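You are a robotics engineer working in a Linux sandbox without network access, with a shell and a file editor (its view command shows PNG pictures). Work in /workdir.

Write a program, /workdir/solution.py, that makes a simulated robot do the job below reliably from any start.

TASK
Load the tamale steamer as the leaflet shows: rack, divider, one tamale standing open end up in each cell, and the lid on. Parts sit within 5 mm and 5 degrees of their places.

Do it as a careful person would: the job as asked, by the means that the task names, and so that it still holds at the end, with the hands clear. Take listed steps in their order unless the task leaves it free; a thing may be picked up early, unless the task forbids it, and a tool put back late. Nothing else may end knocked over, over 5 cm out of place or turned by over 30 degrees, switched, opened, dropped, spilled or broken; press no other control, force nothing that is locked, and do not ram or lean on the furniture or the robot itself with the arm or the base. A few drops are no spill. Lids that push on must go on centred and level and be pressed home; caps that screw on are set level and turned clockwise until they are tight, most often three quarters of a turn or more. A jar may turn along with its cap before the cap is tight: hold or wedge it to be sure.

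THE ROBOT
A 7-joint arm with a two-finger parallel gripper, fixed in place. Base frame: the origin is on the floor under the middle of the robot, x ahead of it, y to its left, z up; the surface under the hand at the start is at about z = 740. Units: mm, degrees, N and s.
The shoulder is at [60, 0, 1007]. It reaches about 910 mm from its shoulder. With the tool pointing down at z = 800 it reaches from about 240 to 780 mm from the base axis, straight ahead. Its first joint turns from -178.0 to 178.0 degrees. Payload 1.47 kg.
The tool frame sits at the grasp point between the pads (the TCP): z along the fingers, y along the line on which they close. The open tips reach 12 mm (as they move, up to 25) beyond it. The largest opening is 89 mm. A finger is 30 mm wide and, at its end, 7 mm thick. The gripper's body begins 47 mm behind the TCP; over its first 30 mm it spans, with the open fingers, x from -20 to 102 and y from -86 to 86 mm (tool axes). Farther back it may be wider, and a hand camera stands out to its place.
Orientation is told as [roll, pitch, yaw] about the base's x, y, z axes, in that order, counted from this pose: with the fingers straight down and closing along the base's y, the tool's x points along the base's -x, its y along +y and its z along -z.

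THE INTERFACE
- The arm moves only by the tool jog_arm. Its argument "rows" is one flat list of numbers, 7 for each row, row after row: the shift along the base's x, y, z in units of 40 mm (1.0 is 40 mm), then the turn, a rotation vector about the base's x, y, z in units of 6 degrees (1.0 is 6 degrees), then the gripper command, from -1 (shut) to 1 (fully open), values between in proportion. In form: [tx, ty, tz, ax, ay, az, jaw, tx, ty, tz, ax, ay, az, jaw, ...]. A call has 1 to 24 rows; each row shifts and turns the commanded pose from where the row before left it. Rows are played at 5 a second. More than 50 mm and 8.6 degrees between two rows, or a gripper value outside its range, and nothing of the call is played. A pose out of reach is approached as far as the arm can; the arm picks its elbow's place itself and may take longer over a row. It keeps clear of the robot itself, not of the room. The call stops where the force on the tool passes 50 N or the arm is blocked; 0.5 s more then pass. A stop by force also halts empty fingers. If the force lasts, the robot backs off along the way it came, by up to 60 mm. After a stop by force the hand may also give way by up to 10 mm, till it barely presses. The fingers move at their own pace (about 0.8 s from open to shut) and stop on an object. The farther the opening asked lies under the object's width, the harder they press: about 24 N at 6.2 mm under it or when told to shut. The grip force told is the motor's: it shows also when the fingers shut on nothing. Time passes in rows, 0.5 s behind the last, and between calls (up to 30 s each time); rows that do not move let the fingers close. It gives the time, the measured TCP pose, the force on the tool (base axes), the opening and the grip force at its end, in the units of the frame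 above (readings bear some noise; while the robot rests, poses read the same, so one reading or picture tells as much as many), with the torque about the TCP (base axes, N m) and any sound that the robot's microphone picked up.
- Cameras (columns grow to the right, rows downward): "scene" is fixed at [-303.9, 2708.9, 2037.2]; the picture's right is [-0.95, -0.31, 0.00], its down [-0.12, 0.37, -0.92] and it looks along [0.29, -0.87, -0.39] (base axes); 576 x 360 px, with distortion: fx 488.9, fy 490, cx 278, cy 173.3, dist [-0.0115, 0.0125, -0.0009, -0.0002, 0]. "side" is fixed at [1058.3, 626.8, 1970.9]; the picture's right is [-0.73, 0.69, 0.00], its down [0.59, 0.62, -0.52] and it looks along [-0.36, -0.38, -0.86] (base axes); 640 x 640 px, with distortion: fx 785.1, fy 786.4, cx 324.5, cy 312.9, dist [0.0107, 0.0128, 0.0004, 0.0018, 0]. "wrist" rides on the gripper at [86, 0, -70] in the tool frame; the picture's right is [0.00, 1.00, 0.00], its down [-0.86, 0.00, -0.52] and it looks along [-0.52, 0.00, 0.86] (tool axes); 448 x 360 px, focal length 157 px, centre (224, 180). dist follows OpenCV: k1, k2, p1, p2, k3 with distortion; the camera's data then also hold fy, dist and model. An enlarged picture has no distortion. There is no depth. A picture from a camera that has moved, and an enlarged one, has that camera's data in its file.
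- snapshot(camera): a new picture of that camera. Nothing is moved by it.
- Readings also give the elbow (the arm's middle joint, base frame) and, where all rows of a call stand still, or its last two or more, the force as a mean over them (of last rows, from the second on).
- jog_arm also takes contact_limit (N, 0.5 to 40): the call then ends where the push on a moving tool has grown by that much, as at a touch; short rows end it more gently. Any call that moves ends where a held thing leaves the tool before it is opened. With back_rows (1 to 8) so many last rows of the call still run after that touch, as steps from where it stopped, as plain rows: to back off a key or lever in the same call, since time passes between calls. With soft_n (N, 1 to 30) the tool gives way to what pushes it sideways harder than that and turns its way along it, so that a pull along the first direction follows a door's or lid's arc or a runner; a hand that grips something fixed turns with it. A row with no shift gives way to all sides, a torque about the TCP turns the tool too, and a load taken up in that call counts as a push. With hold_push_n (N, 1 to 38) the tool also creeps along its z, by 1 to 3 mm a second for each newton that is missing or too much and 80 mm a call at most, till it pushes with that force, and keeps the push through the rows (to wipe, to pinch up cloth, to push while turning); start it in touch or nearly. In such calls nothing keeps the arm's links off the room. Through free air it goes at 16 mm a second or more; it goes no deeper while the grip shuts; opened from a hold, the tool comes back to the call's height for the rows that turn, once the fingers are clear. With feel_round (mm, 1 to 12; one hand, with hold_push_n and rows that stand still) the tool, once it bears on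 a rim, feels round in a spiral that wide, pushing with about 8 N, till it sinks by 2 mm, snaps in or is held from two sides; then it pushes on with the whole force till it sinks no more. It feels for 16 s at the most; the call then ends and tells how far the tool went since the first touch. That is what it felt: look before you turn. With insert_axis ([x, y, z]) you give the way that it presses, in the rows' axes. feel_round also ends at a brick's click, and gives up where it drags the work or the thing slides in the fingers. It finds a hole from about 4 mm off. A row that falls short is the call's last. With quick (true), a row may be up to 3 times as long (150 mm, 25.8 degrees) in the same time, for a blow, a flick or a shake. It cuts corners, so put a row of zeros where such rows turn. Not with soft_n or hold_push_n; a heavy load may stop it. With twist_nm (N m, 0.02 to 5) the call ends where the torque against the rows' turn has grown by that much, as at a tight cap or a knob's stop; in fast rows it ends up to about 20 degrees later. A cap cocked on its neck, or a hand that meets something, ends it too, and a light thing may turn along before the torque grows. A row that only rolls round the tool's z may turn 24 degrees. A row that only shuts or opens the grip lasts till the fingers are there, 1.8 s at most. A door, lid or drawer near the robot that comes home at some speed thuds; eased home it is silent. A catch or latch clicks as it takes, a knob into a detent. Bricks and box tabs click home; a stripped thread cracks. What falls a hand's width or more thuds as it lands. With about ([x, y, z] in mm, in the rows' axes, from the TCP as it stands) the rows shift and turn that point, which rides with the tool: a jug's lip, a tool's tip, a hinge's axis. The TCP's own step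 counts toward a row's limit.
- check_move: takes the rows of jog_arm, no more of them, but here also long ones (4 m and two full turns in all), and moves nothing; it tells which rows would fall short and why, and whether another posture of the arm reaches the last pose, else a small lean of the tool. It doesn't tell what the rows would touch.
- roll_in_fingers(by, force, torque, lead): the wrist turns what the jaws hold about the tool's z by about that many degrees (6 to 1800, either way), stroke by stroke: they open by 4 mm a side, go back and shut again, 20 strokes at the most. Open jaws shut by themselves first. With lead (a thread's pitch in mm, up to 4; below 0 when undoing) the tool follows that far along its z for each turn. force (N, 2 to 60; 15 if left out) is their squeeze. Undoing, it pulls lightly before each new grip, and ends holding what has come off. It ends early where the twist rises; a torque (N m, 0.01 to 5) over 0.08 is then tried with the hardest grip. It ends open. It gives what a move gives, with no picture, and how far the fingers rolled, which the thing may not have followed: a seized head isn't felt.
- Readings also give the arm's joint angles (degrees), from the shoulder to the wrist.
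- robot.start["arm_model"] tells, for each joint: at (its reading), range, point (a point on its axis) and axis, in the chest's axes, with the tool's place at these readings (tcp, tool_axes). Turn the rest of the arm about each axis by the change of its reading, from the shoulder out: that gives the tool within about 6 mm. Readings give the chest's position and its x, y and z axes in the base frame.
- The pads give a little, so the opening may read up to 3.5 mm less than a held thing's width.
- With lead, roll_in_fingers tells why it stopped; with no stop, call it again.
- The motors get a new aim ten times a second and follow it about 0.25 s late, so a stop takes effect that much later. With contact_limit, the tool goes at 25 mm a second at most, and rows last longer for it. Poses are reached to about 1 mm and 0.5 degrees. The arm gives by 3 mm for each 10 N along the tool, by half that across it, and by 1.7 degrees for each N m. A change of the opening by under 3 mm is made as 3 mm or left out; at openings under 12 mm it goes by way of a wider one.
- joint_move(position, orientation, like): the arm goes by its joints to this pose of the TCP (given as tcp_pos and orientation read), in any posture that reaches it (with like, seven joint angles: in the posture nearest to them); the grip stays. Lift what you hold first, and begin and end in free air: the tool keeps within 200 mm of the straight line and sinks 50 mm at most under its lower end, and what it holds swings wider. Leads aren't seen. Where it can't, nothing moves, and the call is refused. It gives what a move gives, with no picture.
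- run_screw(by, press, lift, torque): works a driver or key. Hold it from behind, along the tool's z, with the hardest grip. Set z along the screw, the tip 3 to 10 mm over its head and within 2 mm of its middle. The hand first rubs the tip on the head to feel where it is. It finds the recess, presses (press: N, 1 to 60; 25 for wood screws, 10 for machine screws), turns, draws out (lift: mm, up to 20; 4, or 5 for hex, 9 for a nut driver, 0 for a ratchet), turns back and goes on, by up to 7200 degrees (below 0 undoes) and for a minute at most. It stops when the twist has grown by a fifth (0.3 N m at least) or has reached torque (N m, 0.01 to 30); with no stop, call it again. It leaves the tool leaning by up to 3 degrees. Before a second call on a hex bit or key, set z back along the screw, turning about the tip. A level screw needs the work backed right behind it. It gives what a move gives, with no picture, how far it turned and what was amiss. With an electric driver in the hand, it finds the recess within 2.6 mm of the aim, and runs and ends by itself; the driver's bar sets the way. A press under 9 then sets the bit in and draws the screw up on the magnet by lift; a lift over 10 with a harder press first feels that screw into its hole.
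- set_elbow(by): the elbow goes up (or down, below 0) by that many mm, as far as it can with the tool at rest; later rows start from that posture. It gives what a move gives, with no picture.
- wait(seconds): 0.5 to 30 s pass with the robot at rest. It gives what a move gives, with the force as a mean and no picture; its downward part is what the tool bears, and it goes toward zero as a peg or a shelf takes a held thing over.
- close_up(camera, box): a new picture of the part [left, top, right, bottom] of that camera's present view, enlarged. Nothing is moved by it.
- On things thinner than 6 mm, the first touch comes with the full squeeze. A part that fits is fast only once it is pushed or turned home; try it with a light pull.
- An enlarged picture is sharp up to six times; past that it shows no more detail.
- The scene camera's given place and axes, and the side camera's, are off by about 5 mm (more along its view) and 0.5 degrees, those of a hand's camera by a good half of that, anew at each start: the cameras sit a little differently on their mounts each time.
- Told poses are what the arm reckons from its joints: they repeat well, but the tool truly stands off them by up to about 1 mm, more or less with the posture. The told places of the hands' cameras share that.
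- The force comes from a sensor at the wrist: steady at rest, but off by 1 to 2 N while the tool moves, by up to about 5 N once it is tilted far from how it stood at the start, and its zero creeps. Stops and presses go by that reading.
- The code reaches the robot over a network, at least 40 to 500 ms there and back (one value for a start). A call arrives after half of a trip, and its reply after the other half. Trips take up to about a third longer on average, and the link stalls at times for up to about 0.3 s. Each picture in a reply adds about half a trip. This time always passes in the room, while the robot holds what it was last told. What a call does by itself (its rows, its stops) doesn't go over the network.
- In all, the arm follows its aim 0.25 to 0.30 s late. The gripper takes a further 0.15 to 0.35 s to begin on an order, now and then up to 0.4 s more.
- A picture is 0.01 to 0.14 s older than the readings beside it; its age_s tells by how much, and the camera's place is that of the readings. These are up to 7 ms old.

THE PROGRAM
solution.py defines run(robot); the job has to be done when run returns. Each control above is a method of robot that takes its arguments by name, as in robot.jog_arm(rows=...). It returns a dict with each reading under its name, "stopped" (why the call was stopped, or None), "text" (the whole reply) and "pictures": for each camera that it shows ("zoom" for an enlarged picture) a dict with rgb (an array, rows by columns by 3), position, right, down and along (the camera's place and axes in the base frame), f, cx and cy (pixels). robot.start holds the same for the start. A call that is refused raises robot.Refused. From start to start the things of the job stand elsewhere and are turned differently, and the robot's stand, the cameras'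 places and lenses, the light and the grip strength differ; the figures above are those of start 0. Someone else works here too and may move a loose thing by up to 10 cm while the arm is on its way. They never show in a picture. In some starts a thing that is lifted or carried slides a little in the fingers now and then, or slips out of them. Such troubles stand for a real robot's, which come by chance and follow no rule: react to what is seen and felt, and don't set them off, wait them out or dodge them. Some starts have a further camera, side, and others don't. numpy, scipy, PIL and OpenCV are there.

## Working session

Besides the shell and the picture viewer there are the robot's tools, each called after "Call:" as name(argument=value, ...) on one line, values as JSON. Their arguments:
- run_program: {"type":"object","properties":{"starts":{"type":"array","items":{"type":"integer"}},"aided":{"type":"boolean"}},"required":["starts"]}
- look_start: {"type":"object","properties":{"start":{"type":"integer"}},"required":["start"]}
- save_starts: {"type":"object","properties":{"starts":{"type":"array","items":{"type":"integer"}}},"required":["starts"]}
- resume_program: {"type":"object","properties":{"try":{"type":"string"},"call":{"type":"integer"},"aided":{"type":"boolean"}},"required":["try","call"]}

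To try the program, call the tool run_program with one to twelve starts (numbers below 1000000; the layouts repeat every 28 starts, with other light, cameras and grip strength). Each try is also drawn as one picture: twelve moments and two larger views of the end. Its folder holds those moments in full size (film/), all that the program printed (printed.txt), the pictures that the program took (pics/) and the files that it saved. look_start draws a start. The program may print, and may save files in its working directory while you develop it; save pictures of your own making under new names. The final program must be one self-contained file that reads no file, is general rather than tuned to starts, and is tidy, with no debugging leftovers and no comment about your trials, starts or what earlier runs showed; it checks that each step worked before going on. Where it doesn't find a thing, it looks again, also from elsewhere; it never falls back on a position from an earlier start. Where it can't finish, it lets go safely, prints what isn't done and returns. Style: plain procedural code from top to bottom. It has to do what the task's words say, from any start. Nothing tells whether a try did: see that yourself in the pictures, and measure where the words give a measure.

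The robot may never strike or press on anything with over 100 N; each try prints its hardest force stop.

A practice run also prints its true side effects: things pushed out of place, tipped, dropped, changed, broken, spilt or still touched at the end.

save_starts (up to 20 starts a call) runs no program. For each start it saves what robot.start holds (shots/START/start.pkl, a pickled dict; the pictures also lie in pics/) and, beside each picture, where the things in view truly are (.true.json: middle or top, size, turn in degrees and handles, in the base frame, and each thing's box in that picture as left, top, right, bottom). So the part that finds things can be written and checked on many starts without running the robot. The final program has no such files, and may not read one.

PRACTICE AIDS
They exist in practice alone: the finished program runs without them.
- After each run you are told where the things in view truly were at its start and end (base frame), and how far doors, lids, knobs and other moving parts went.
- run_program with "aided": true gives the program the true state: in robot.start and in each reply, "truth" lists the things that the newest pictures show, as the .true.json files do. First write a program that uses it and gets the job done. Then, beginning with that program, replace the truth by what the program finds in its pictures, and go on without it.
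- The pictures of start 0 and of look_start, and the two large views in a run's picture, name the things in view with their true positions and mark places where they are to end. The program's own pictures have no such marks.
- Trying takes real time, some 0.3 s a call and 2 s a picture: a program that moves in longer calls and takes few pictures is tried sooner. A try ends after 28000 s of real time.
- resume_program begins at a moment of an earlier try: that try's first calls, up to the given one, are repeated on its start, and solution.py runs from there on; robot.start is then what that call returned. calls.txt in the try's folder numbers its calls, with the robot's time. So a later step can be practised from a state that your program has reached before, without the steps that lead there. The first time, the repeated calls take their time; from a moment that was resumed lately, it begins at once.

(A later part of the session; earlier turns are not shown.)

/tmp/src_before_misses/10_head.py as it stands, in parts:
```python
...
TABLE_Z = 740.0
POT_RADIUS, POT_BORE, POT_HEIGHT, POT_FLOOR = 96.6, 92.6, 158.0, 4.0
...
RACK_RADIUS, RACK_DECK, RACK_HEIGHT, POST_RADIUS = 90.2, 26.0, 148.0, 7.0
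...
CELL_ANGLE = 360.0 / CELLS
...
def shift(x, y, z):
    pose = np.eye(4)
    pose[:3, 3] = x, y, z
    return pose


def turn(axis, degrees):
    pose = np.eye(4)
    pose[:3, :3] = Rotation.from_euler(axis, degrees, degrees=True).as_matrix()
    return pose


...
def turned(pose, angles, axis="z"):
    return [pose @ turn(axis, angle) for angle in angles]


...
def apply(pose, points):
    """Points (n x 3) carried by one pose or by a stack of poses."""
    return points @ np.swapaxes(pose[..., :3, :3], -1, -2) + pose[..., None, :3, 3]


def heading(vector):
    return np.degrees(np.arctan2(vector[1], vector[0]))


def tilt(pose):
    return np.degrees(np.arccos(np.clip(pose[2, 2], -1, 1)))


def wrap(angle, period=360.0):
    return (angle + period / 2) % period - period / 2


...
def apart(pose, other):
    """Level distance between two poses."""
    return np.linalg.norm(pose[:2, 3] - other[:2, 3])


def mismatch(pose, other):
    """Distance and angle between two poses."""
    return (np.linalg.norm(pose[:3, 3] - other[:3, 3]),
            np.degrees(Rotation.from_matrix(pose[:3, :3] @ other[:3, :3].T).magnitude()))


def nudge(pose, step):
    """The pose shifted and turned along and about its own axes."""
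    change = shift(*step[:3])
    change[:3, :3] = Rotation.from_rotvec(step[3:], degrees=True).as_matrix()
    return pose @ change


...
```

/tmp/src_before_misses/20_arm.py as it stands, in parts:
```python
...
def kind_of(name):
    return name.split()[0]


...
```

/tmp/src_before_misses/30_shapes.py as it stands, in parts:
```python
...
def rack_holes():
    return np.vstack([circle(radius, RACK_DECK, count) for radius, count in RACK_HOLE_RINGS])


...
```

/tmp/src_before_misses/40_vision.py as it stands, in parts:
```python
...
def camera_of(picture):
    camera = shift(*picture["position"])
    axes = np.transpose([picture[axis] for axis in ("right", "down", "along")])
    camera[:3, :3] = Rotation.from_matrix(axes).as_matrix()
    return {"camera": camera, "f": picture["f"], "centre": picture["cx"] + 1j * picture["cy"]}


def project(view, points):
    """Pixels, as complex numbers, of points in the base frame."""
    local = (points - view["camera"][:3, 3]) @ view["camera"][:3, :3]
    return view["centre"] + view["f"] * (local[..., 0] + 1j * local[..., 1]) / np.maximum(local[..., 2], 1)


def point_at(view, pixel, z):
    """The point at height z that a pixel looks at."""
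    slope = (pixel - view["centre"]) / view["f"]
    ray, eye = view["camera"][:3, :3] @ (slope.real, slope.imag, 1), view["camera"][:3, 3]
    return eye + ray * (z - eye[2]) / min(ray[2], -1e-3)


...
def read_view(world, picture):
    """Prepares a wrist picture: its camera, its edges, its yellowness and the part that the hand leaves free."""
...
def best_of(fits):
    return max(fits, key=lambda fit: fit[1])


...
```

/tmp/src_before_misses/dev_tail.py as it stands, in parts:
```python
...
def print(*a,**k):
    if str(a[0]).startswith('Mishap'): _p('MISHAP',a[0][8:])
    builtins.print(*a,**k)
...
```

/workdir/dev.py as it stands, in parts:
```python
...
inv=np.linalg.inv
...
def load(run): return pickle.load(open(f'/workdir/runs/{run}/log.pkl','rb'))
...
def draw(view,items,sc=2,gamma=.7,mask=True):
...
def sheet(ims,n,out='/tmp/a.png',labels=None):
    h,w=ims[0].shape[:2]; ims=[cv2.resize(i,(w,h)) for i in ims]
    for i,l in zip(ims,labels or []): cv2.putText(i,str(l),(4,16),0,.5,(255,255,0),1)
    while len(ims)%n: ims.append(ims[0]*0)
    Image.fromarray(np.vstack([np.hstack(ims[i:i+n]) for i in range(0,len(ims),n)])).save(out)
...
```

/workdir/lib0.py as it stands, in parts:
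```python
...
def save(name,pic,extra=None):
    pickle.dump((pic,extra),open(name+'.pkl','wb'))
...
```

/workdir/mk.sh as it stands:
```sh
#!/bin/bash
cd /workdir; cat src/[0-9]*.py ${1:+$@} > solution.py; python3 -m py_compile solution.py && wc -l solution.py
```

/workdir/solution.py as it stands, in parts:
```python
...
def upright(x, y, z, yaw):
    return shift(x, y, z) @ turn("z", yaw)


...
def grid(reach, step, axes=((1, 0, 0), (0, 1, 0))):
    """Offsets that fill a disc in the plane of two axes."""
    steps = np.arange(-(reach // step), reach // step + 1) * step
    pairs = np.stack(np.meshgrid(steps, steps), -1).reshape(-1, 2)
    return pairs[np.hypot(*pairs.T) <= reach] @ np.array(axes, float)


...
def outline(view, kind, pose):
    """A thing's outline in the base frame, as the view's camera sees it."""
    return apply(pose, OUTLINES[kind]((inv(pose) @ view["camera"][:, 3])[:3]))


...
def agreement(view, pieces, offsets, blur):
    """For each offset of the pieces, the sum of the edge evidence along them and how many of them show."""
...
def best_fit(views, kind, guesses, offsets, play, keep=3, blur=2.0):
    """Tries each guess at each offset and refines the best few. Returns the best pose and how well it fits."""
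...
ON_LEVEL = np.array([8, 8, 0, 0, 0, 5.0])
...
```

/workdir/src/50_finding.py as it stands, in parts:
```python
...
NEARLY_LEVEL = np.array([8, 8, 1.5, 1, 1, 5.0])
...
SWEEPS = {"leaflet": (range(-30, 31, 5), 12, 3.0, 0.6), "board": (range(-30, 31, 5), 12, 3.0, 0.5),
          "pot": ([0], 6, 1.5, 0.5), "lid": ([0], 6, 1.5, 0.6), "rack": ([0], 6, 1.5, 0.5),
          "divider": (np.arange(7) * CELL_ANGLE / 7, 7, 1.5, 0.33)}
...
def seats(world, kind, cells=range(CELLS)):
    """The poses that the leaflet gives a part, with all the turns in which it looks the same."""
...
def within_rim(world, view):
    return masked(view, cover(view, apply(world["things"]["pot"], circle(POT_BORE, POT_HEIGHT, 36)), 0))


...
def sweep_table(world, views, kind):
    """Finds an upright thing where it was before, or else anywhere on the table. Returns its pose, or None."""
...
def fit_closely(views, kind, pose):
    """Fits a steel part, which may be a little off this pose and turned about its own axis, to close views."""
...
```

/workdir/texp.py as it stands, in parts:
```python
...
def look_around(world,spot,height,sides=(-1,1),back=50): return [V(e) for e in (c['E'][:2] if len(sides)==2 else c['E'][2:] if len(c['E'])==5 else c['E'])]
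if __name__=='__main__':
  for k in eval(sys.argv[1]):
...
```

Call:
run_program(starts=[14,15,16,17,18,19,20,21,22,23])

```text
start 14: the program ran to its end; ended at 1031 s after 660 calls; force stops 0; side effects: none; picture: runs/032_start14/film.png
truly, at the start (base frame, mm): steamer pot middle [449.0, 30.0, 819.0], turned 8.0 degrees; steamer rack middle [392.0, -200.0, 814.0], turned -88.0 degrees; steamer divider middle [596.0, -223.0, 796.0], turned -91.0 degrees; husk tamale middle [446.0, 448.0, 768.0], turned -90.0 degrees; husk tamale middle [446.0, 370.0, 768.0], turned -90.0 degrees; husk tamale middle [446.0, 292.0, 768.0], turned -90.0 degrees; husk tamale middle [446.0, 214.0, 768.0], turned -90.0 degrees; husk tamale middle [594.0, 410.0, 768.0], turned -90.0 degrees; husk tamale middle [594.0, 332.0, 768.0], turned -90.0 degrees; husk tamale middle [594.0, 254.0, 768.0], turned -90.0 degrees; steamer lid middle [494.0, -477.0, 766.0], turned 120.0 degrees
truly, at the end (base frame, mm): steamer pot middle [449.0, 30.0, 819.0], turned 8.0 degrees; steamer lid middle [449.0, 30.0, 916.0], turned -178.0 degrees
Mishap: the tamale is not in the fingers as it should be.
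Mishap: the tamale slipped out of the fingers.
Mishap: the tamale slipped out of the fingers.
The steamer is loaded.

start 15: the program ran to its end; ended at 793 s after 518 calls; force stops 0; side effects: none; picture: runs/032_start15/film.png
truly, at the start (base frame, mm): steamer pot middle [540.0, 46.0, 819.0], turned 5.0 degrees; steamer rack middle [432.0, -173.0, 814.0], turned -91.0 degrees; steamer divider middle [673.0, -176.0, 796.0], turned -88.0 degrees; husk tamale middle [462.0, 452.0, 768.0], turned -84.0 degrees; husk tamale middle [470.0, 375.0, 768.0], turned -84.0 degrees; husk tamale middle [478.0, 297.0, 768.0], turned -84.0 degrees; husk tamale middle [486.0, 219.0, 768.0], turned -84.0 degrees; husk tamale middle [614.0, 428.0, 768.0], turned -84.0 degrees; husk tamale middle [621.0, 351.0, 768.0], turned -84.0 degrees; husk tamale middle [629.0, 273.0, 768.0], turned -84.0 degrees; steamer lid middle [597.0, -405.0, 766.0], turned 166.0 degrees
truly, at the end (base frame, mm): steamer pot middle [540.0, 46.0, 819.0], turned 5.0 degrees; steamer lid middle [541.0, 46.0, 916.0], turned -148.0 degrees
The steamer is loaded.

start 16: the program ran to its end; ended at 933 s after 621 calls; force stops 0; side effects: none; picture: runs/032_start16/film.png
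truly, at the start (base frame, mm): steamer pot middle [542.0, -39.0, 819.0], turned -10.0 degrees; steamer rack middle [472.0, -280.0, 814.0], turned -91.0 degrees; steamer divider middle [694.0, -286.0, 796.0], turned 103.0 degrees; husk tamale middle [493.0, 404.0, 768.0], turned -86.0 degrees; husk tamale middle [499.0, 326.0, 768.0], turned -86.0 degrees; husk tamale middle [504.0, 249.0, 768.0], turned -86.0 degrees; husk tamale middle [510.0, 171.0, 768.0], turned -86.0 degrees; husk tamale middle [644.0, 376.0, 768.0], turned -86.0 degrees; husk tamale middle [649.0, 298.0, 768.0], turned -86.0 degrees; husk tamale middle [655.0, 220.0, 768.0], turned -86.0 degrees; steamer lid middle [675.0, -503.0, 766.0], turned 91.0 degrees; tamale board middle [576.0, 293.0, 746.0], turned -86.0 degrees
truly, at the end (base frame, mm): steamer pot middle [542.0, -39.0, 819.0], turned -10.0 degrees; steamer lid middle [542.0, -38.0, 916.0], turned 123.0 degrees
The steamer is loaded.

start 17: the program ran to its end; ended at 985 s after 663 calls; force stops 0; side effects: none; picture: runs/032_start17/film.png
truly, at the start (base frame, mm): steamer pot middle [503.0, 49.0, 819.0], turned 7.0 degrees; steamer rack middle [394.0, -176.0, 814.0], turned -92.0 degrees; steamer divider middle [699.0, -194.0, 796.0], turned 25.0 degrees; husk tamale middle [374.0, 468.0, 768.0], turned -85.0 degrees; husk tamale middle [381.0, 390.0, 768.0], turned -85.0 degrees; husk tamale middle [387.0, 312.0, 768.0], turned -85.0 degrees; husk tamale middle [394.0, 235.0, 768.0], turned -85.0 degrees; husk tamale middle [525.0, 442.0, 768.0], turned -85.0 degrees; husk tamale middle [531.0, 364.0, 768.0], turned -85.0 degrees; husk tamale middle [538.0, 286.0, 768.0], turned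 -85.0 degrees; steamer lid middle [404.0, -416.0, 766.0], turned -19.0 degrees
truly, at the end (base frame, mm): steamer pot middle [503.0, 49.0, 819.0], turned 7.0 degrees; steamer lid middle [503.0, 51.0, 916.0], turned 35.0 degrees; steamer leaflet middle [790.0, 235.0, 873.0], turned -81.0 degrees
Mishap: the tamale slipped out of the fingers.
Mishap: the tamale slipped out of the fingers.
Mishap: the tamale slipped out of the fingers.
The steamer is loaded.

start 18: the program ran to its end; ended at 825 s after 528 calls; force stops 0; side effects: none; picture: runs/032_start18/film.png
truly, at the start (base frame, mm): steamer pot middle [538.0, 86.0, 819.0], turned -5.0 degrees; steamer rack middle [429.0, -126.0, 814.0], turned -90.0 degrees; steamer divider middle [648.0, -133.0, 796.0], turned -90.0 degrees; husk tamale middle [481.0, 519.0, 768.0], turned -97.0 degrees; husk tamale middle [472.0, 441.0, 768.0], turned -97.0 degrees; husk tamale middle [463.0, 364.0, 768.0], turned -97.0 degrees; husk tamale middle [454.0, 286.0, 768.0], turned -97.0 degrees; husk tamale middle [624.0, 463.0, 768.0], turned -97.0 degrees; husk tamale middle [615.0, 385.0, 768.0], turned -97.0 degrees; husk tamale middle [606.0, 308.0, 768.0], turned -97.0 degrees; steamer lid middle [529.0, -345.0, 766.0], turned 94.0 degrees; tamale board middle [542.0, 394.0, 746.0], turned -97.0 degrees
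truly, at the end (base frame, mm): steamer pot middle [538.0, 86.0, 819.0], turned -5.0 degrees; steamer lid middle [539.0, 87.0, 916.0], turned 139.0 degrees
The steamer is loaded.

start 19: the program ran to its end; ended at 1202 s after 741 calls; force stops 0; side effects: none; picture: runs/032_start19/film.png
truly, at the start (base frame, mm): steamer pot middle [618.0, 64.0, 819.0], turned 4.0 degrees; steamer rack middle [498.0, -193.0, 814.0], turned -93.0 degrees; steamer divider middle [733.0, -190.0, 796.0], turned -21.0 degrees; husk tamale middle [492.0, 520.0, 768.0], turned -96.0 degrees; husk tamale middle [483.0, 442.0, 768.0], turned -96.0 degrees; husk tamale middle [474.0, 365.0, 768.0], turned -96.0 degrees; husk tamale middle [466.0, 287.0, 768.0], turned -96.0 degrees; husk tamale middle [635.0, 464.0, 768.0], turned -96.0 degrees; husk tamale middle [626.0, 387.0, 768.0], turned -96.0 degrees; husk tamale middle [617.0, 309.0, 768.0], turned -96.0 degrees; steamer lid middle [528.0, -444.0, 766.0], turned -84.0 degrees
truly, at the end (base frame, mm): steamer pot middle [618.0, 64.0, 819.0], turned 4.0 degrees; steamer lid middle [619.0, 64.0, 916.0], turned -26.0 degrees; steamer leaflet middle [927.0, 242.0, 873.0], turned -97.0 degrees
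The steamer is loaded.

start 20: the program ran to its end; ended at 954 s after 543 calls; force stops 0; side effects: none; picture: runs/032_start20/film.png
truly, at the start (base frame, mm): steamer pot middle [568.0, 10.0, 819.0], turned 7.0 degrees; steamer rack middle [463.0, -253.0, 814.0], turned -92.0 degrees; steamer divider middle [718.0, -229.0, 796.0], turned -104.0 degrees; husk tamale middle [488.0, 359.0, 768.0], turned -89.0 degrees; husk tamale middle [489.0, 281.0, 768.0], turned -89.0 degrees; husk tamale middle [490.0, 203.0, 768.0], turned -89.0 degrees; husk tamale middle [635.0, 400.0, 768.0], turned -89.0 degrees; husk tamale middle [636.0, 322.0, 768.0], turned -89.0 degrees; husk tamale middle [638.0, 244.0, 768.0], turned -89.0 degrees; steamer lid middle [552.0, -515.0, 766.0], turned -138.0 degrees
truly, at the end (base frame, mm): steamer pot middle [568.0, 10.0, 819.0], turned 7.0 degrees; steamer lid middle [568.0, 10.0, 916.0], turned -84.0 degrees
Mishap: the divider is not where it should be.
The steamer is loaded.

start 21: the program ran to its end; ended at 1122 s after 685 calls; force stops 0; side effects: none; picture: runs/032_start21/film.png
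truly, at the start (base frame, mm): steamer pot middle [483.0, 197.0, 819.0], turned 0.0 degrees; steamer rack middle [378.0, -69.0, 814.0], turned -86.0 degrees; steamer divider middle [729.0, 36.0, 796.0], turned -166.0 degrees; husk tamale middle [384.0, 599.0, 768.0], turned -88.0 degrees; husk tamale middle [386.0, 521.0, 768.0], turned -88.0 degrees; husk tamale middle [388.0, 443.0, 768.0], turned -88.0 degrees; husk tamale middle [391.0, 365.0, 768.0], turned -88.0 degrees; husk tamale middle [533.0, 565.0, 768.0], turned -88.0 degrees; husk tamale middle [535.0, 487.0, 768.0], turned -88.0 degrees; husk tamale middle [538.0, 409.0, 768.0], turned -88.0 degrees; steamer lid middle [644.0, -230.0, 766.0], turned 172.0 degrees
truly, at the end (base frame, mm): steamer pot middle [483.0, 197.0, 819.0], turned 0.0 degrees; steamer lid middle [484.0, 197.0, 916.0], turned -138.0 degrees
Mishap: the arm was stopped on its way.
Mishap: the tamale slipped out of the fingers.
The steamer is loaded.

start 22: the program ran to its end; ended at 363 s after 234 calls; force stops 0; side effects: none; picture: runs/032_start22/film.png
truly, at the start (base frame, mm): steamer pot middle [576.0, 92.0, 819.0], turned 7.0 degrees; steamer rack middle [477.0, -151.0, 814.0], turned -90.0 degrees; steamer divider middle [676.0, -138.0, 796.0], turned -90.0 degrees; husk tamale middle [503.0, 510.0, 768.0], turned -92.0 degrees; husk tamale middle [501.0, 432.0, 768.0], turned -92.0 degrees; husk tamale middle [499.0, 354.0, 768.0], turned -92.0 degrees; husk tamale middle [497.0, 276.0, 768.0], turned -92.0 degrees; husk tamale middle [650.0, 467.0, 768.0], turned -92.0 degrees; husk tamale middle [648.0, 389.0, 768.0], turned -92.0 degrees; husk tamale middle [646.0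, 311.0, 768.0], turned -92.0 degrees; steamer lid middle [701.0, -383.0, 766.0], turned 9.0 degrees
truly, at the end (base frame, mm): steamer pot middle [576.0, 92.0, 819.0], turned 7.0 degrees; steamer rack middle [477.0, -151.0, 814.0], turned -90.0 degrees; steamer divider middle [676.0, -138.0, 796.0], turned -90.0 degrees; husk tamale middle [503.0, 510.0, 768.0], turned -92.0 degrees; husk tamale middle [501.0, 432.0, 768.0], turned -92.0 degrees; husk tamale middle [499.0, 354.0, 768.0], turned -92.0 degrees; husk tamale middle [497.0, 276.0, 768.0], turned -92.0 degrees; husk tamale middle [650.0, 467.0, 768.0], turned -92.0 degrees; husk tamale middle [648.0, 389.0, 768.0], turned -92.0 degrees; husk tamale middle [646.0, 311.0, 768.0], turned -92.0 degrees; steamer lid middle [701.0, -383.0, 766.0], turned 9.0 degrees
Mishap: the leaflet is not to be seen.
Mishap: the leaflet is not to be seen.
Mishap: the leaflet is not to be seen.
Mishap: the leaflet is not to be seen.
Mishap: the leaflet is not to be seen.
Mishap: the leaflet is not to be seen.
Mishap: the leaflet is not to be seen.
Mishap: the leaflet is not to be seen.
Mishap: the leaflet is not to be seen.
Mishap: the leaflet is not to be seen.
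Mishap: the leaflet is not to be seen.
Mishap: the leaflet is not to be seen.
Mishap: the leaflet is not to be seen.
Mishap: the leaflet is not to be seen.
Mishap: the leaflet is not to be seen.
Mishap: the leaflet is not to be seen.
Mishap: the leaflet is not to be seen.
Mishap: the leaflet is not to be seen.
Mishap: the leaflet is not to be seen.
Mishap: the leaflet is not to be seen.
Stopped, as it went wrong too often. Not done: rack, divider, tamales, lid.

start 23: the program ran to its end; ended at 839 s after 470 calls; force stops 0; side effects: none; picture: runs/032_start23/film.png
truly, at the start (base frame, mm): steamer pot middle [535.0, 27.0, 819.0], turned 3.0 degrees; steamer rack middle [448.0, -220.0, 814.0], turned -82.0 degrees; steamer divider middle [668.0, -241.0, 796.0], turned -5.0 degrees; husk tamale middle [441.0, 429.0, 768.0], turned -91.0 degrees; husk tamale middle [440.0, 351.0, 768.0], turned -91.0 degrees; husk tamale middle [439.0, 273.0, 768.0], turned -91.0 degrees; husk tamale middle [438.0, 195.0, 768.0], turned -91.0 degrees; husk tamale middle [588.0, 389.0, 768.0], turned -91.0 degrees; husk tamale middle [587.0, 311.0, 768.0], turned -91.0 degrees; husk tamale middle [587.0, 233.0, 768.0], turned -91.0 degrees; steamer lid middle [453.0, -486.0, 766.0], turned -107.0 degrees
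truly, at the end (base frame, mm): steamer pot middle [535.0, 27.0, 819.0], turned 3.0 degrees; steamer lid middle [535.0, 26.0, 916.0], turned -58.0 degrees; steamer leaflet middle [801.0, 273.0, 873.0], turned -95.0 degrees
The steamer is loaded.
```

```bash
cd /workdir && ls runs/032_start22/pics | head -12 && python3 -c "
from PIL import Image
import glob,numpy as np
fs=sorted(glob.glob('runs/032_start22/pics/*zoom.png'))[:6]; print(fs)
ims=[np.array(Image.open(f).convert('RGB')) for f in fs]; print(ims[0].shape)
Image.fromarray(np.vstack([np.hstack(ims[:3]),np.hstack(ims[3:])])).save('/tmp/a.png')"; cat runs/032_start22/pics/*zoom.json | head -c 700
```

```text
000_scene.json
000_scene.png
000_side.json
000_side.png
000_wrist.json
000_wrist.png
008_zoom.json
008_zoom.png
012_zoom.json
012_zoom.png
016_zoom.json
016_zoom.png
['runs/032_start22/pics/008_zoom.png', 'runs/032_start22/pics/012_zoom.png', 'runs/032_start22/pics/016_zoom.png', 'runs/032_start22/pics/023_zoom.png', 'runs/032_start22/pics/027_zoom.png', 'runs/032_start22/pics/030_zoom.png']
(360, 448, 3)
{"position": [558.5, 265.7, 1279.7], "right": [0.4735, -0.8808, -0.0013], "down": [-0.8458, -0.4551, 0.2782], "along": [-0.2457, -0.1307, -0.9605], "f": 217.1, "cx": 224.0, "cy": 248.9, "age_s": 0.087}{"position": [622.2, -48.3, 1279.6], "right": [-0.0886, -0.996, 0.001], "down": [-0.9563, 0.0853, 0.2798], "along": [-0.2787, 0.0239, -0.9601], "f": 217.1, "cx": 224.0, "cy": 248.9, "age_s": 0.084}{"position": [474.3, -384.3, 1279.3], "right": [-0.6805, -0.7327, -0.0006], "down": [-0.7034, 0.653, 0.2808], "along": [-0.2053, 0.1914, -0.9598], "f": 217.1, "cx": 224.0, "cy": 248.9, "age_s": 0.091}{"position": [409.0, 336.3, 1279.2], "right": [0.696, -0.7181, -0.0023], "down": [-0.6889, -0.6685, 0.
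```

View /tmp/a.png

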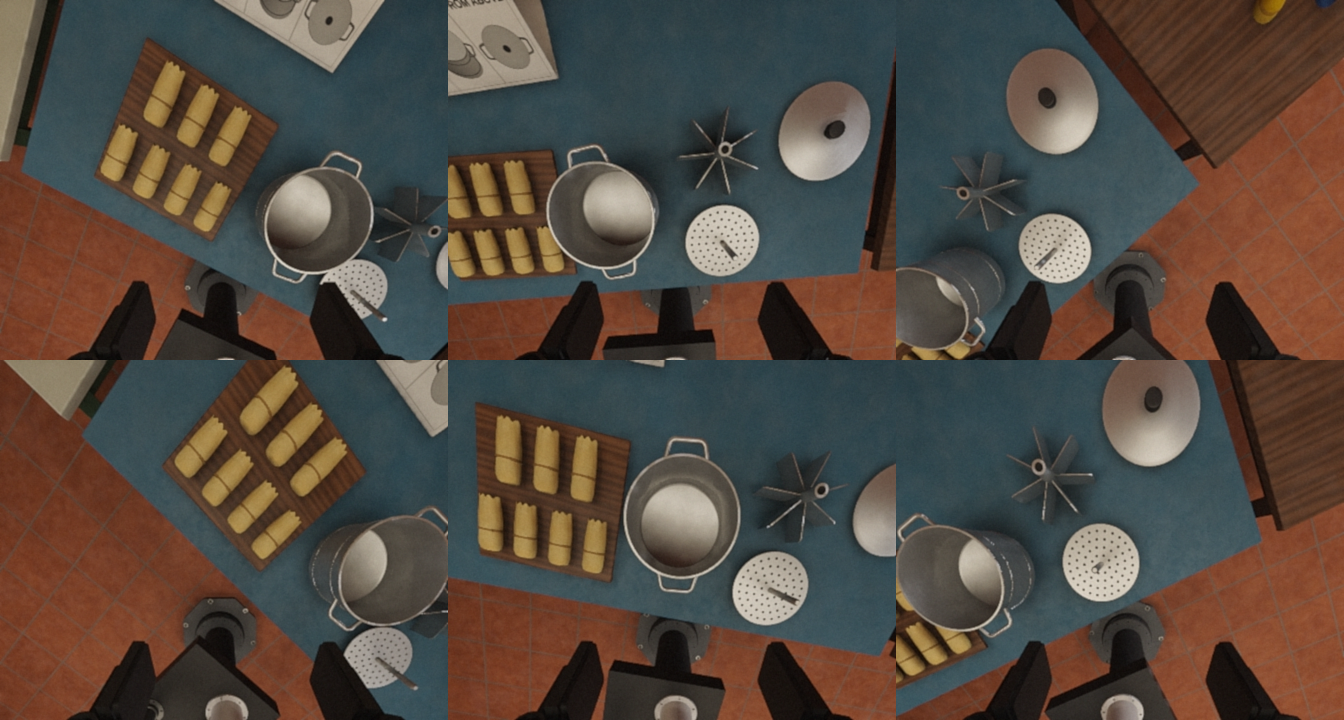

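```bash
cd /workdir && cat > unaided.py <<'EOF'
from dev import *
import json
LENS=np.eye(4); LENS[:3,3]=86,0,-70; LENS[:3,:3]=Rotation.from_matrix(np.transpose([[0,1,0],[-.857,0,-.515],[-.515,0,.857]])).as_matrix()
def pics(run): return sorted(glob.glob(f'/workdir/runs/{run}/pics/*zoom.png'),key=lambda f:int(f.split('/')[-1].split('_')[0]))
def U(f,opening=88.8,mount=np.zeros(6)):
    p=json.load(open(f[:-3]+'json')); p['rgb']=np.array(Image.open(f).convert('RGB'))
    tool=camera_of(p)['camera']@inv(LENS)
    return dict(read_view(dict(mount=mount,tool=tool,opening=opening),p),rgb=p['rgb'],tool=tool)
EOF
cat > /tmp/l1.py <<'EOF'
import sys; sys.path.insert(0,'/workdir')
from unaided import *
import dev
_bf=dev.best_fit; OUT=[]
def bf(*a,**k):
    r=_bf(*a,**k); OUT.append(r); return r
dev.best_fit=bf
for run in ['032_start%d'%k for k in range(14,24)]:
    views=[U(f) for f in pics(run)[:3]]; W={'things':{}}; s=run
    for kind in SWEEPS:
        OUT.clear()
        if kind=='board' and 'leaflet' not in W['things']: W['things']['leaflet']=lp
        p=dev.sweep_table(W,views,kind); b=best_of(OUT); others=[q for pp,q in OUT if apart(pp,b[0])>30]
        if kind=='leaflet': lp=b[0]; s+=f' {np.round(lp[:2,3])} {heading(lp[:,0]):.0f}'
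        if p is not None: W['things'][kind]=p
        s+=f' {kind} {b[1]:.2f}/{max(others,default=0):.2f}'
    print(s,flush=True)
    if run.endswith('22'): sheet([draw(v,[('leaflet',lp)],1) for v in views],3)
EOF
export OMP_NUM_THREADS=1 OPENBLAS_NUM_THREADS=1; python3 /tmp/l1.py
```

```text
032_start14 [742. 251.] 3 leaflet 0.84/0.62 board 0.72/0.50 pot 0.72/0.21 lid 0.85/0.46 rack 0.87/0.33 divider 0.56/0.18
032_start15 [759. 345.] -2 leaflet 0.82/0.67 board 0.67/0.56 pot 0.78/0.23 lid 0.85/0.49 rack 0.86/0.34 divider 0.57/0.21
032_start16 [805. 236.] -11 leaflet 0.76/0.72 board 0.69/0.46 pot 0.73/0.21 lid 0.78/0.40 rack 0.83/0.32 divider 0.49/0.19
032_start17 [695. 221.] 9 leaflet 0.87/0.66 board 0.68/0.57 pot 0.75/0.25 lid 0.84/0.49 rack 0.86/0.36 divider 0.60/0.25
032_start18 [769. 331.] -2 leaflet 0.82/0.68 board 0.68/0.53 pot 0.79/0.23 lid 0.85/0.48 rack 0.87/0.34 divider 0.59/0.21
032_start19 [838. 257.] -7 leaflet 0.80/0.68 board 0.70/0.42 pot 0.75/0.20 lid 0.84/0.45 rack 0.85/0.31 divider 0.53/0.15
032_start20 [782. 280.] -2 leaflet 0.83/0.70 board 0.75/0.49 pot 0.76/0.25 lid 0.83/0.44 rack 0.84/0.31 divider 0.61/0.20
032_start21 [665. 429.] 6 leaflet 0.82/0.68 board 0.68/0.48 pot 0.76/0.28 lid 0.85/0.44 rack 0.86/0.38 divider 0.59/0.24
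032_start22 [857. 386.] 2 leaflet 0.49/0.46 board 0.56/0.50 pot 0.55/0.24 lid 0.69/0.44 rack 0.81/0.31 divider 0.48/0.20
032_start23 [709. 283.] -5 leaflet 0.82/0.64 board 0.63/0.47 pot 0.75/0.24 lid 0.83/0.49 rack 0.88/0.29 divider 0.56/0.16
```

View /tmp/a.png

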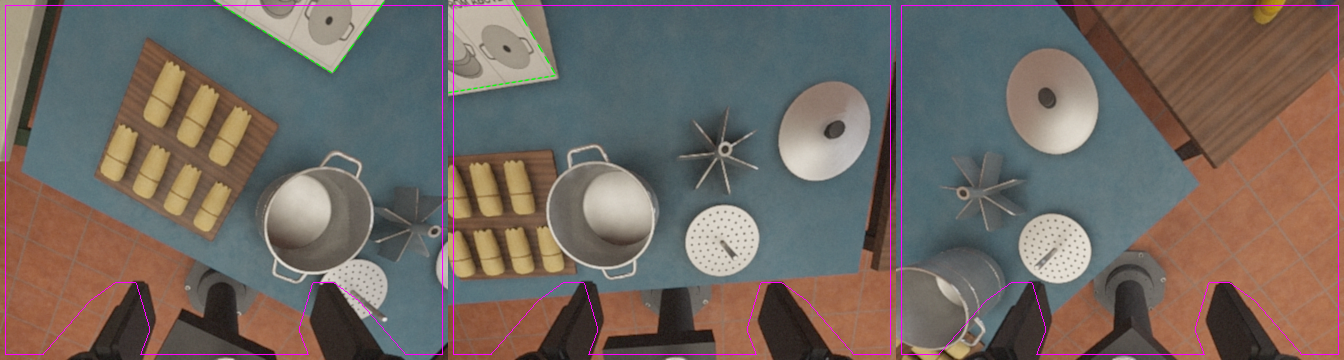

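```bash
cd /workdir && cat > /tmp/l2.py <<'EOF'
import sys; sys.path.insert(0,'/workdir')
from unaided import *
for run,lp,pot in [('032_start22',upright(857,386,740,2),upright(576,92,740,7)),('032_start19',upright(838,257,740,-7),upright(618,64,740,4))]:
    views=[U(f) for f in pics(run)[:3]]
    print(run,'floor',[round(v['floor']*1e4,2) for v in views])
    for kind,p in (('leaflet',lp),('pot',pot)):
        for v in views:
            f,q=best_fit([v],kind,[p],grid(18,3),ON_LEVEL,blur=1.0); e,n=agreement(v,outline(v,kind,f),np.zeros((1,3)),0.)[:,0]
            print(' ',kind,np.round(f[:2,3]-p[:2,3],1),f'q {q:.2f} share {e/(n+1e-6):.2f} n {n:.0f}')
EOF
export OMP_NUM_THREADS=1 OPENBLAS_NUM_THREADS=1; python3 /tmp/l2.py; grep -h '^mount' runs/0[12]*/trace.txt | sort -u -k2,4 | cut -c1-60 | shuf -n 14 --random-source=solution.py
```

```text
032_start22 floor [np.float32(3.13), np.float32(3.01), np.float32(3.54)]
  leaflet [-0.4  0.8] q 0.61 share 0.99 n 24
  leaflet [-6.2 -3.4] q 0.59 share 0.99 n 22
  leaflet [  0. -18.] q 0.00 share 0.00 n 0
  pot [ 3.7 -2. ] q 0.66 share 0.83 n 200
  pot [ -0.4 -11.7] q 0.67 share 0.83 n 200
  pot [  0.1 -18.7] q 0.47 share 0.80 n 71
032_start19 floor [np.float32(3.79), np.float32(3.58), np.float32(4.35)]
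  leaflet [-1.4 -1.3] q 0.69 share 0.99 n 34
  leaflet [1.1 0.7] q 0.68 share 0.98 n 33
  leaflet [ -9. -12.] q 0.01 share 0.14 n 1
  pot [1.3 3.7] q 0.71 share 0.88 n 200
  pot [4. 3.] q 0.72 share 0.90 n 200
  pot [ 7.  -1.5] q 0.57 share 0.87 n 98
mount [1.01 1.82 0.81 0.01 0.07 0.  ] white 0.015279142 {47.
mount [ 1.94 -0.66 -2.73  0.02  0.07  0.15] white 0.03934642
mount [-2.97 -1.33 -4.33  0.14 -0.13  0.03] white 0.00360210
mount [-0.84  0.06 -4.29 -0.02 -0.15  0.09] white 0.02843052
mount [-1.16  2.29 -0.85 -0.15  0.01  0.01] white -0.0116283
mount [-1.16  0.24  1.29 -0.05  0.02  0.05] white 0.03238200
mount [-3.03 -1.4  -4.75  0.1  -0.1  -0.08] white 8.414693e-
mount [-0.73  1.1  -7.69 -0.08 -0.01 -0.09] white 0.02135179
mount [-1.    0.1  -4.15 -0.02 -0.14  0.07] white 0.02813841
mount [-1.5   1.83  3.07 -0.15  0.08 -0.34] white 0.03226622
mount [ 0.73 -2.06  0.43  0.13  0.16 -0.09] white 0.00063111
mount [ 1.73 -0.54  3.24  0.04  0.    0.17] white -0.0829961
mount [ 1.25  0.23 -0.16  0.01  0.08 -0.1 ] white 0.03745478
mount [ 1.09 -1.96 -0.06  0.11  0.07  0.12] white -0.0015647
```

```bash
cd /workdir && cat > check.py <<'EOF'
"""check.py RUN...: measures the loaded pot in the last two pictures before the lid; the camera is calibrated anew from the run's own pictures."""
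from unaided import *
import dev
def mount_of(run,fs):
    # pot rim + handles in the last two views, plus rack holes in the calibration views
    views=[U(f) for f in fs[:3]]; W={'things':{}}
    for k in('pot','lid','rack'):
        y,s,b,l=SWEEPS[k]; SWEEPS[k]=(y,s,b,.35); W['things'][k]=sweep_table(W,views,k)
    return W['things']
ims=[];labels=[]
for run in sys.argv[1:]:
    fs=pics(run); T=mount_of(run,fs) if 0 else None
    views=[U(f) for f in fs[-7:-5]]
    c=np.mean([point_at(v,224+180j,TABLE_Z+POT_HEIGHT) for v in views],0)
    pot,q=best_fit(views,'pot',[upright(c[0],c[1],TABLE_Z,a) for a in range(-20,21,2)],grid(40,3),NEARLY_LEVEL)
    W={'things':{'pot':pot}}; rows=[]; items=[]
    inner=[within_rim(W,v) for v in views]
    for cell in range(7):
        seat=seats(W,'tamale',[cell])[0]
        p,qq=best_fit(inner,'tamale',turned(seat,range(0,360,10)),grid(10,1.5),ON_LEVEL,blur=1.0)
        rows.append((apart(p,seat),abs(wrap(heading(p[:,0])-heading(seat[:,0]),180)),qq)); items.append(('tamale',p))
    d,dq=best_fit(inner,'divider',turned(seats(W,'divider')[0],range(-10,11,2)),grid(5,1),ON_LEVEL,blur=1.0)
    r=np.array(rows); s=seats(W,'divider')[0]
    print(run,f'pot {np.round(pot[:2,3])} q {q:.2f} | tamales worst {r[:,0].max():.1f} mm {r[:,1].max():.1f} deg, least fit {r[:,2].min():.2f} | divider {apart(d,s):.1f} mm {wrap(heading(d[:,0])-heading(s[:,0]),CELL_ANGLE):.1f} deg q {dq:.2f}',flush=True)
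    ims.append(draw(views[0],[],1,mask=False)); labels.append(run)
sheet(ims,3 if len(ims)<10 else 4,labels=labels)
EOF
export OMP_NUM_THREADS=1 OPENBLAS_NUM_THREADS=1; python3 check.py 032_start{14,15,16,17,18,19,20,21,23}
```

```text
032_start14 pot [449.  28.] q 0.53 | tamales worst 7.6 mm 11.7 deg, least fit 0.42 | divider 2.2 mm 1.8 deg q 0.46
032_start15 pot [538.  46.] q 0.63 | tamales worst 3.6 mm 4.8 deg, least fit 0.46 | divider 1.4 mm 0.7 deg q 0.52
032_start16 pot [545. -40.] q 0.65 | tamales worst 3.8 mm 4.6 deg, least fit 0.46 | divider 1.4 mm 0.3 deg q 0.54
032_start17 pot [504.  49.] q 0.62 | tamales worst 3.5 mm 3.0 deg, least fit 0.57 | divider 1.6 mm 1.7 deg q 0.60
032_start18 pot [524. 103.] q 0.17 | tamales worst 11.4 mm 68.9 deg, least fit 0.09 | divider 1.7 mm -6.3 deg q 0.09
032_start19 pot [619.  63.] q 0.15 | tamales worst 10.7 mm 50.0 deg, least fit 0.00 | divider 4.5 mm -9.2 deg q 0.47
032_start20 pot [571.  11.] q 0.44 | tamales worst 5.9 mm 3.4 deg, least fit 0.33 | divider 4.4 mm -1.7 deg q 0.54
032_start21 pot [472. 211.] q 0.20 | tamales worst 10.5 mm 79.2 deg, least fit 0.10 | divider 5.7 mm -9.5 deg q 0.13
032_start23 pot [534.  25.] q 0.48 | tamales worst 7.2 mm 27.5 deg, least fit 0.38 | divider 1.1 mm -0.6 deg q 0.49
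```

View /tmp/a.png

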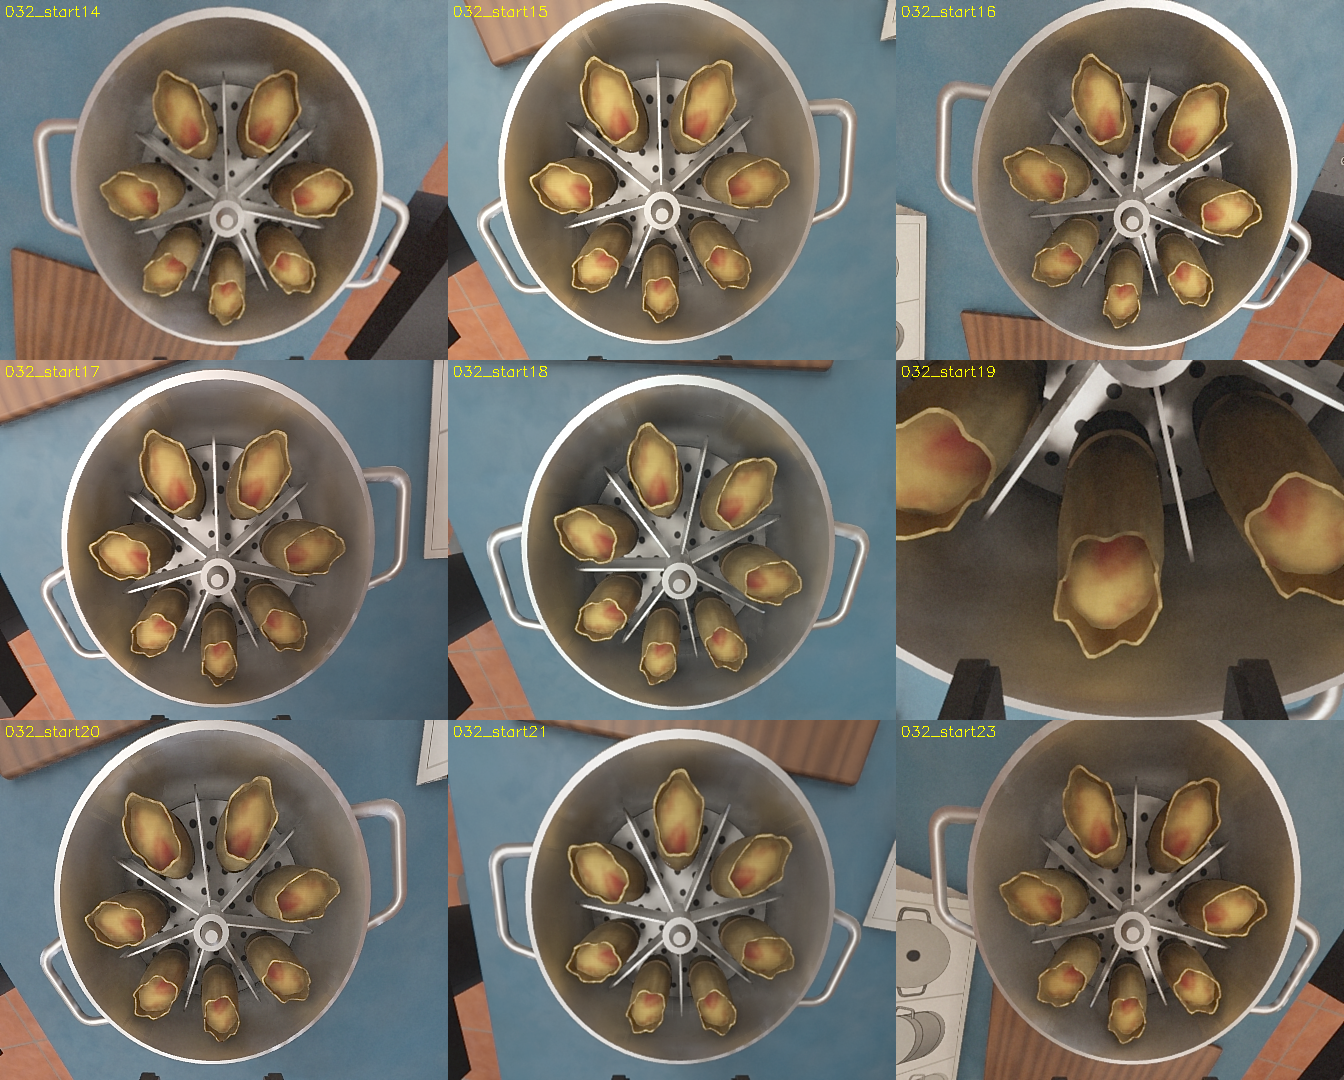

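```bash
cd /workdir && cat > check.py <<'EOF'
"""check.py RUN...: measures the loaded pot in the last two whole-pot pictures; the camera is calibrated from the run's rack pictures."""
from unaided import *
import dev
def meta(f): return json.load(open(f[:-3]+'json'))
def mount_of(fs):
    high=[meta(f)['position'][2]>1200 for f in fs]; a=high.index(False); b=a+high[a:].index(True)
    views=[U(f) for f in fs[a-3:a]]; W={'things':{},'places':{},'mount':np.zeros(6),'white':None}
    for k in('pot','lid','rack'):
        y,s,bl,l=SWEEPS[k]; SWEEPS[k]=(y,s,bl,.3); W['things'][k]=sweep_table(W,views,k)
    rack=W['things']['rack']; holes=rack_holes(); views=[U(f) for f in fs[a:b]]; fits=[]
    for v in views: rack=fit_closely([v],'rack',rack)[0]; fits.append(rack)
    seen=[project(v,apply(f,holes)) for v,f in zip(views,fits)]
    def errors(x):
        P=apply(nudge(rack,x[6:]),holes); m=np.hstack([project({**v,'camera':nudge(v['camera'],x[:6])},P)-s for v,s in zip(views,seen)])
        return np.r_[m.real,m.imag,x[:3],10*x[3:6],3*(P[:,2].mean()-TABLE_Z-RACK_DECK)]
    return least_squares(errors,np.zeros(12)).x[:6]
if __name__=='__main__':
  ims=[];labels=[]
  for run in sys.argv[1:]:
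    fs=pics(run); m=mount_of(fs); M=[meta(f) for f in fs]
    whole=[abs(U(f)['tool'][2,3]-1013)<14 and x['f']<420 for f,x in zip(fs[-30:],M[-30:])]
    k=max(i for i in range(29) if whole[i] and whole[i+1] and np.linalg.norm(np.subtract(M[-30+i]['right'],M[-29+i]['right']))>.6)
    views=[U(f,mount=m) for f in fs[-30:][k:k+2]]
    c=np.mean([point_at(v,224+180j,TABLE_Z+POT_HEIGHT) for v in views],0)
    pot,q=best_fit(views,'pot',[upright(c[0],c[1],TABLE_Z,a) for a in range(-20,21,2)],grid(50,3),ON_LEVEL)
    W={'things':{'pot':pot}}; rows=[]
    inner=[within_rim(W,v) for v in views]
    for cell in range(7):
        seat=seats(W,'tamale',[cell])[0]
        p,qq=best_fit(inner,'tamale',turned(seat,range(0,360,10)),grid(10,1.5),ON_LEVEL,blur=1.0)
        rows.append((apart(p,seat),abs(wrap(heading(p[:,0])-heading(seat[:,0]),180)),qq))
    s=seats(W,'divider')[0]; d,dq=best_fit(inner,'divider',turned(s,range(-10,11,2)),grid(5,1),ON_LEVEL,blur=1.0); r=np.array(rows)
    print(run[4:],f'pic {k-30} mount {np.round(m[:3])} pot {np.round(pot[:2,3])} {heading(pot[:,0]):.0f} | tamales worst {r[:,0].max():.1f} mm {r[:,1].max():.1f} deg, fit>={r[:,2].min():.2f} | divider {apart(d,s):.1f} mm {wrap(heading(d[:,0])-heading(s[:,0]),CELL_ANGLE):.1f} deg',flush=True)
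    ims.append(draw(views[0],[],1,mask=False)); labels.append(run)
  sheet(ims,3 if len(ims)<10 else 4,labels=labels)
EOF
export OMP_NUM_THREADS=1 OPENBLAS_NUM_THREADS=1; python3 check.py 032_start{14,15,16,17,18,19,20,21,23}; grep -n -i 'stop' runs/032_start21/calls.txt | head -3; python3 - <<'EOF'
import sys; sys.path.insert(0,'/workdir')
from unaided import *
for run in ('032_start19','032_start16','032_start21'):
    fs=pics(run); print(run,len(fs),'surveys at',[int(f.split('/')[-1].split('_')[0]) for f in fs if json.load(open(f[:-3]+'json'))['position'][2]>1250][::3])
EOF
```

```text
start14 pic -7 mount [ 1. -0. -4.] pot [449.  28.] 8 | tamales worst 2.6 mm 1.4 deg, fit>=0.54 | divider 1.5 mm 0.3 deg
start15 pic -8 mount [ 2.  0. -0.] pot [539.  45.] 4 | tamales worst 2.3 mm 4.0 deg, fit>=0.56 | divider 1.7 mm 0.8 deg
start16 pic -7 mount [ 0. -2.  1.] pot [542. -38.] -10 | tamales worst 2.1 mm 2.2 deg, fit>=0.54 | divider 1.5 mm -1.0 deg
start17 pic -8 mount [-1. -1. -3.] pot [503.  51.] 6 | tamales worst 3.2 mm 7.0 deg, fit>=0.59 | divider 1.7 mm 1.1 deg
start18 pic -8 mount [-1. -3. -3.] pot [538.  85.] -3 | tamales worst 2.8 mm 4.5 deg, fit>=0.57 | divider 2.2 mm -1.6 deg
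start19 pic -9 mount [1. 1. 1.] pot [618.  64.] 3 | tamales worst 4.9 mm 9.2 deg, fit>=0.54 | divider 2.9 mm -0.6 deg
start20 pic -8 mount [-0.  1. -3.] pot [568.  10.] 7 | tamales worst 1.9 mm 3.6 deg, fit>=0.56 | divider 1.8 mm -0.4 deg
start21 pic -8 mount [-2. -1. -6.] pot [483. 197.] 1 | tamales worst 2.9 mm 8.1 deg, fit>=0.55 | divider 0.9 mm -1.6 deg
start23 pic -7 mount [-2.  1.  6.] pot [534.  26.] 2 | tamales worst 3.3 mm 5.0 deg, fit>=0.56 | divider 1.9 mm 2.4 deg
032_start19 142 surveys at [8, 42, 460]
032_start16 118 surveys at [8, 42, 466]
032_start21 126 surveys at [7, 46, 190, 301, 597]
```

```bash
cd /workdir && cat > src/dev_truth.py <<'EOF'


def run(robot):
    truth=robot.snapshot(camera='wrist')['truth']; T={}; k=0
    for t in truth:
        x,y,z=t['centre']; yaw=t['yaw']; n=t['name'].split()[-1]; f=t['foot_top_z'][0]
        if n=='tamale': T[f'tamale {k}']=upright(x,y,z,yaw)@turn('x',-t['tilt']); k+=1
        elif n=='divider': T[n]=upright(x,y,f,yaw+180)@shift(-4.35,0,0)
        elif n in('pot','rack'): T[n]=upright(x,y,f,yaw)
    W={'things':T}; out=[]
    for n,p in T.items():
        if n=='pot': continue
        s=min(seats(W,kind_of(n)),key=lambda s:sum(mismatch(p,s)))
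        out.append(f"{n[0]} {mismatch(p,s)[0]:.1f}mm {wrap(heading(p[:,0])-heading(s[:,0]),180):.1f}/{tilt(p):.0f}")
    print('TRUE',' | '.join(out))
EOF
./mk.sh src/dev_truth.py; python3 - <<'EOF'
import sys; sys.path.insert(0,'/workdir')
from unaided import *
for k in (14,15,16,17,18,19,20,21,23):
    print(k,[int(f.split('/')[-1].split('_')[0]) for f in pics(f'032_start{k}')[-7:]])
EOF
```

```text
1628 solution.py
14 [687, 694, 698, 702, 709, 710, 716]
15 [542, 549, 553, 557, 562, 563, 570]
16 [644, 651, 655, 660, 668, 669, 675]
17 [693, 695, 699, 704, 710, 711, 717]
18 [556, 558, 563, 567, 573, 574, 580]
19 [773, 778, 783, 787, 793, 794, 800]
20 [572, 578, 581, 585, 591, 592, 598]
21 [718, 721, 726, 730, 735, 736, 742]
23 [493, 500, 504, 509, 514, 515, 521]
```

```bash
cd /workdir && for k in 14 15 16 17 18 19 20 21 23; do echo $k $(grep close_up runs/032_start$k/calls.txt | tail -7 | cut -d' ' -f1 | tr '\n' ' '); done
```

```text
14 631 638 642 646 652 653 659
15 490 497 501 505 510 511 517
16 590 597 601 605 613 614 620
17 639 641 645 649 655 656 662
18 504 506 511 515 520 521 527
19 714 718 723 727 733 734 740
20 517 522 525 529 535 536 542
21 661 663 668 672 677 678 684
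23 442 449 453 457 462 463 469
```

Call:
resume_program(try="032_start19", call=718, aided=true)

```text
start 19: the program ran to its end; ended at 1165 s after 1 calls; force stops 0; side effects: none; picture: runs/033_start19/film.png
truly, at the start (base frame, mm): steamer pot middle [618.0, 64.0, 819.0], turned 4.0 degrees; steamer rack middle [498.0, -193.0, 814.0], turned -93.0 degrees; steamer divider middle [733.0, -190.0, 796.0], turned -21.0 degrees; husk tamale middle [492.0, 520.0, 768.0], turned -96.0 degrees; husk tamale middle [483.0, 442.0, 768.0], turned -96.0 degrees; husk tamale middle [474.0, 365.0, 768.0], turned -96.0 degrees; husk tamale middle [466.0, 287.0, 768.0], turned -96.0 degrees; husk tamale middle [635.0, 464.0, 768.0], turned -96.0 degrees; husk tamale middle [626.0, 387.0, 768.0], turned -96.0 degrees; husk tamale middle [617.0, 309.0, 768.0], turned -96.0 degrees; steamer lid middle [528.0, -444.0, 766.0], turned -84.0 degrees
truly, at the end (base frame, mm): steamer pot middle [618.0, 64.0, 819.0], turned 4.0 degrees; steamer rack middle [620.0, 65.0, 818.0], turned 4.0 degrees; steamer divider middle [617.0, 65.0, 826.0], turned 3.0 degrees; husk tamale middle [564.0, 32.0, 827.0], turned -148.0 degrees; husk tamale middle [599.0, 124.0, 827.0], turned 109.0 degrees; husk tamale middle [651.0, 119.0, 827.0], turned 59.0 degrees; husk tamale middle [682.0, 73.0, 827.0], turned 8.0 degrees; husk tamale middle [663.0, 18.0, 827.0], turned -46.0 degrees; husk tamale middle [610.0, 0.0, 827.0], turned -97.0 degrees; husk tamale middle [558.0, 85.0, 827.0], turned 162.0 degrees; steamer lid middle [528.0, -444.0, 766.0], turned -84.0 degrees; tamale board middle [553.0, 395.0, 746.0], turned -96.0 degrees; steamer leaflet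 middle [927.0, 242.0, 873.0], turned -97.0 degrees
TRUE r 2.2mm 0.0/0 | d 3.6mm -1.0/0 | t 1.6mm 2.3/0 | t 1.3mm 2.1/0 | t 4.0mm 3.6/0 | t 4.5mm 4.0/0 | t 2.0mm 1.4/0 | t 2.0mm 1.9/0 | t 2.7mm 3.7/0
```

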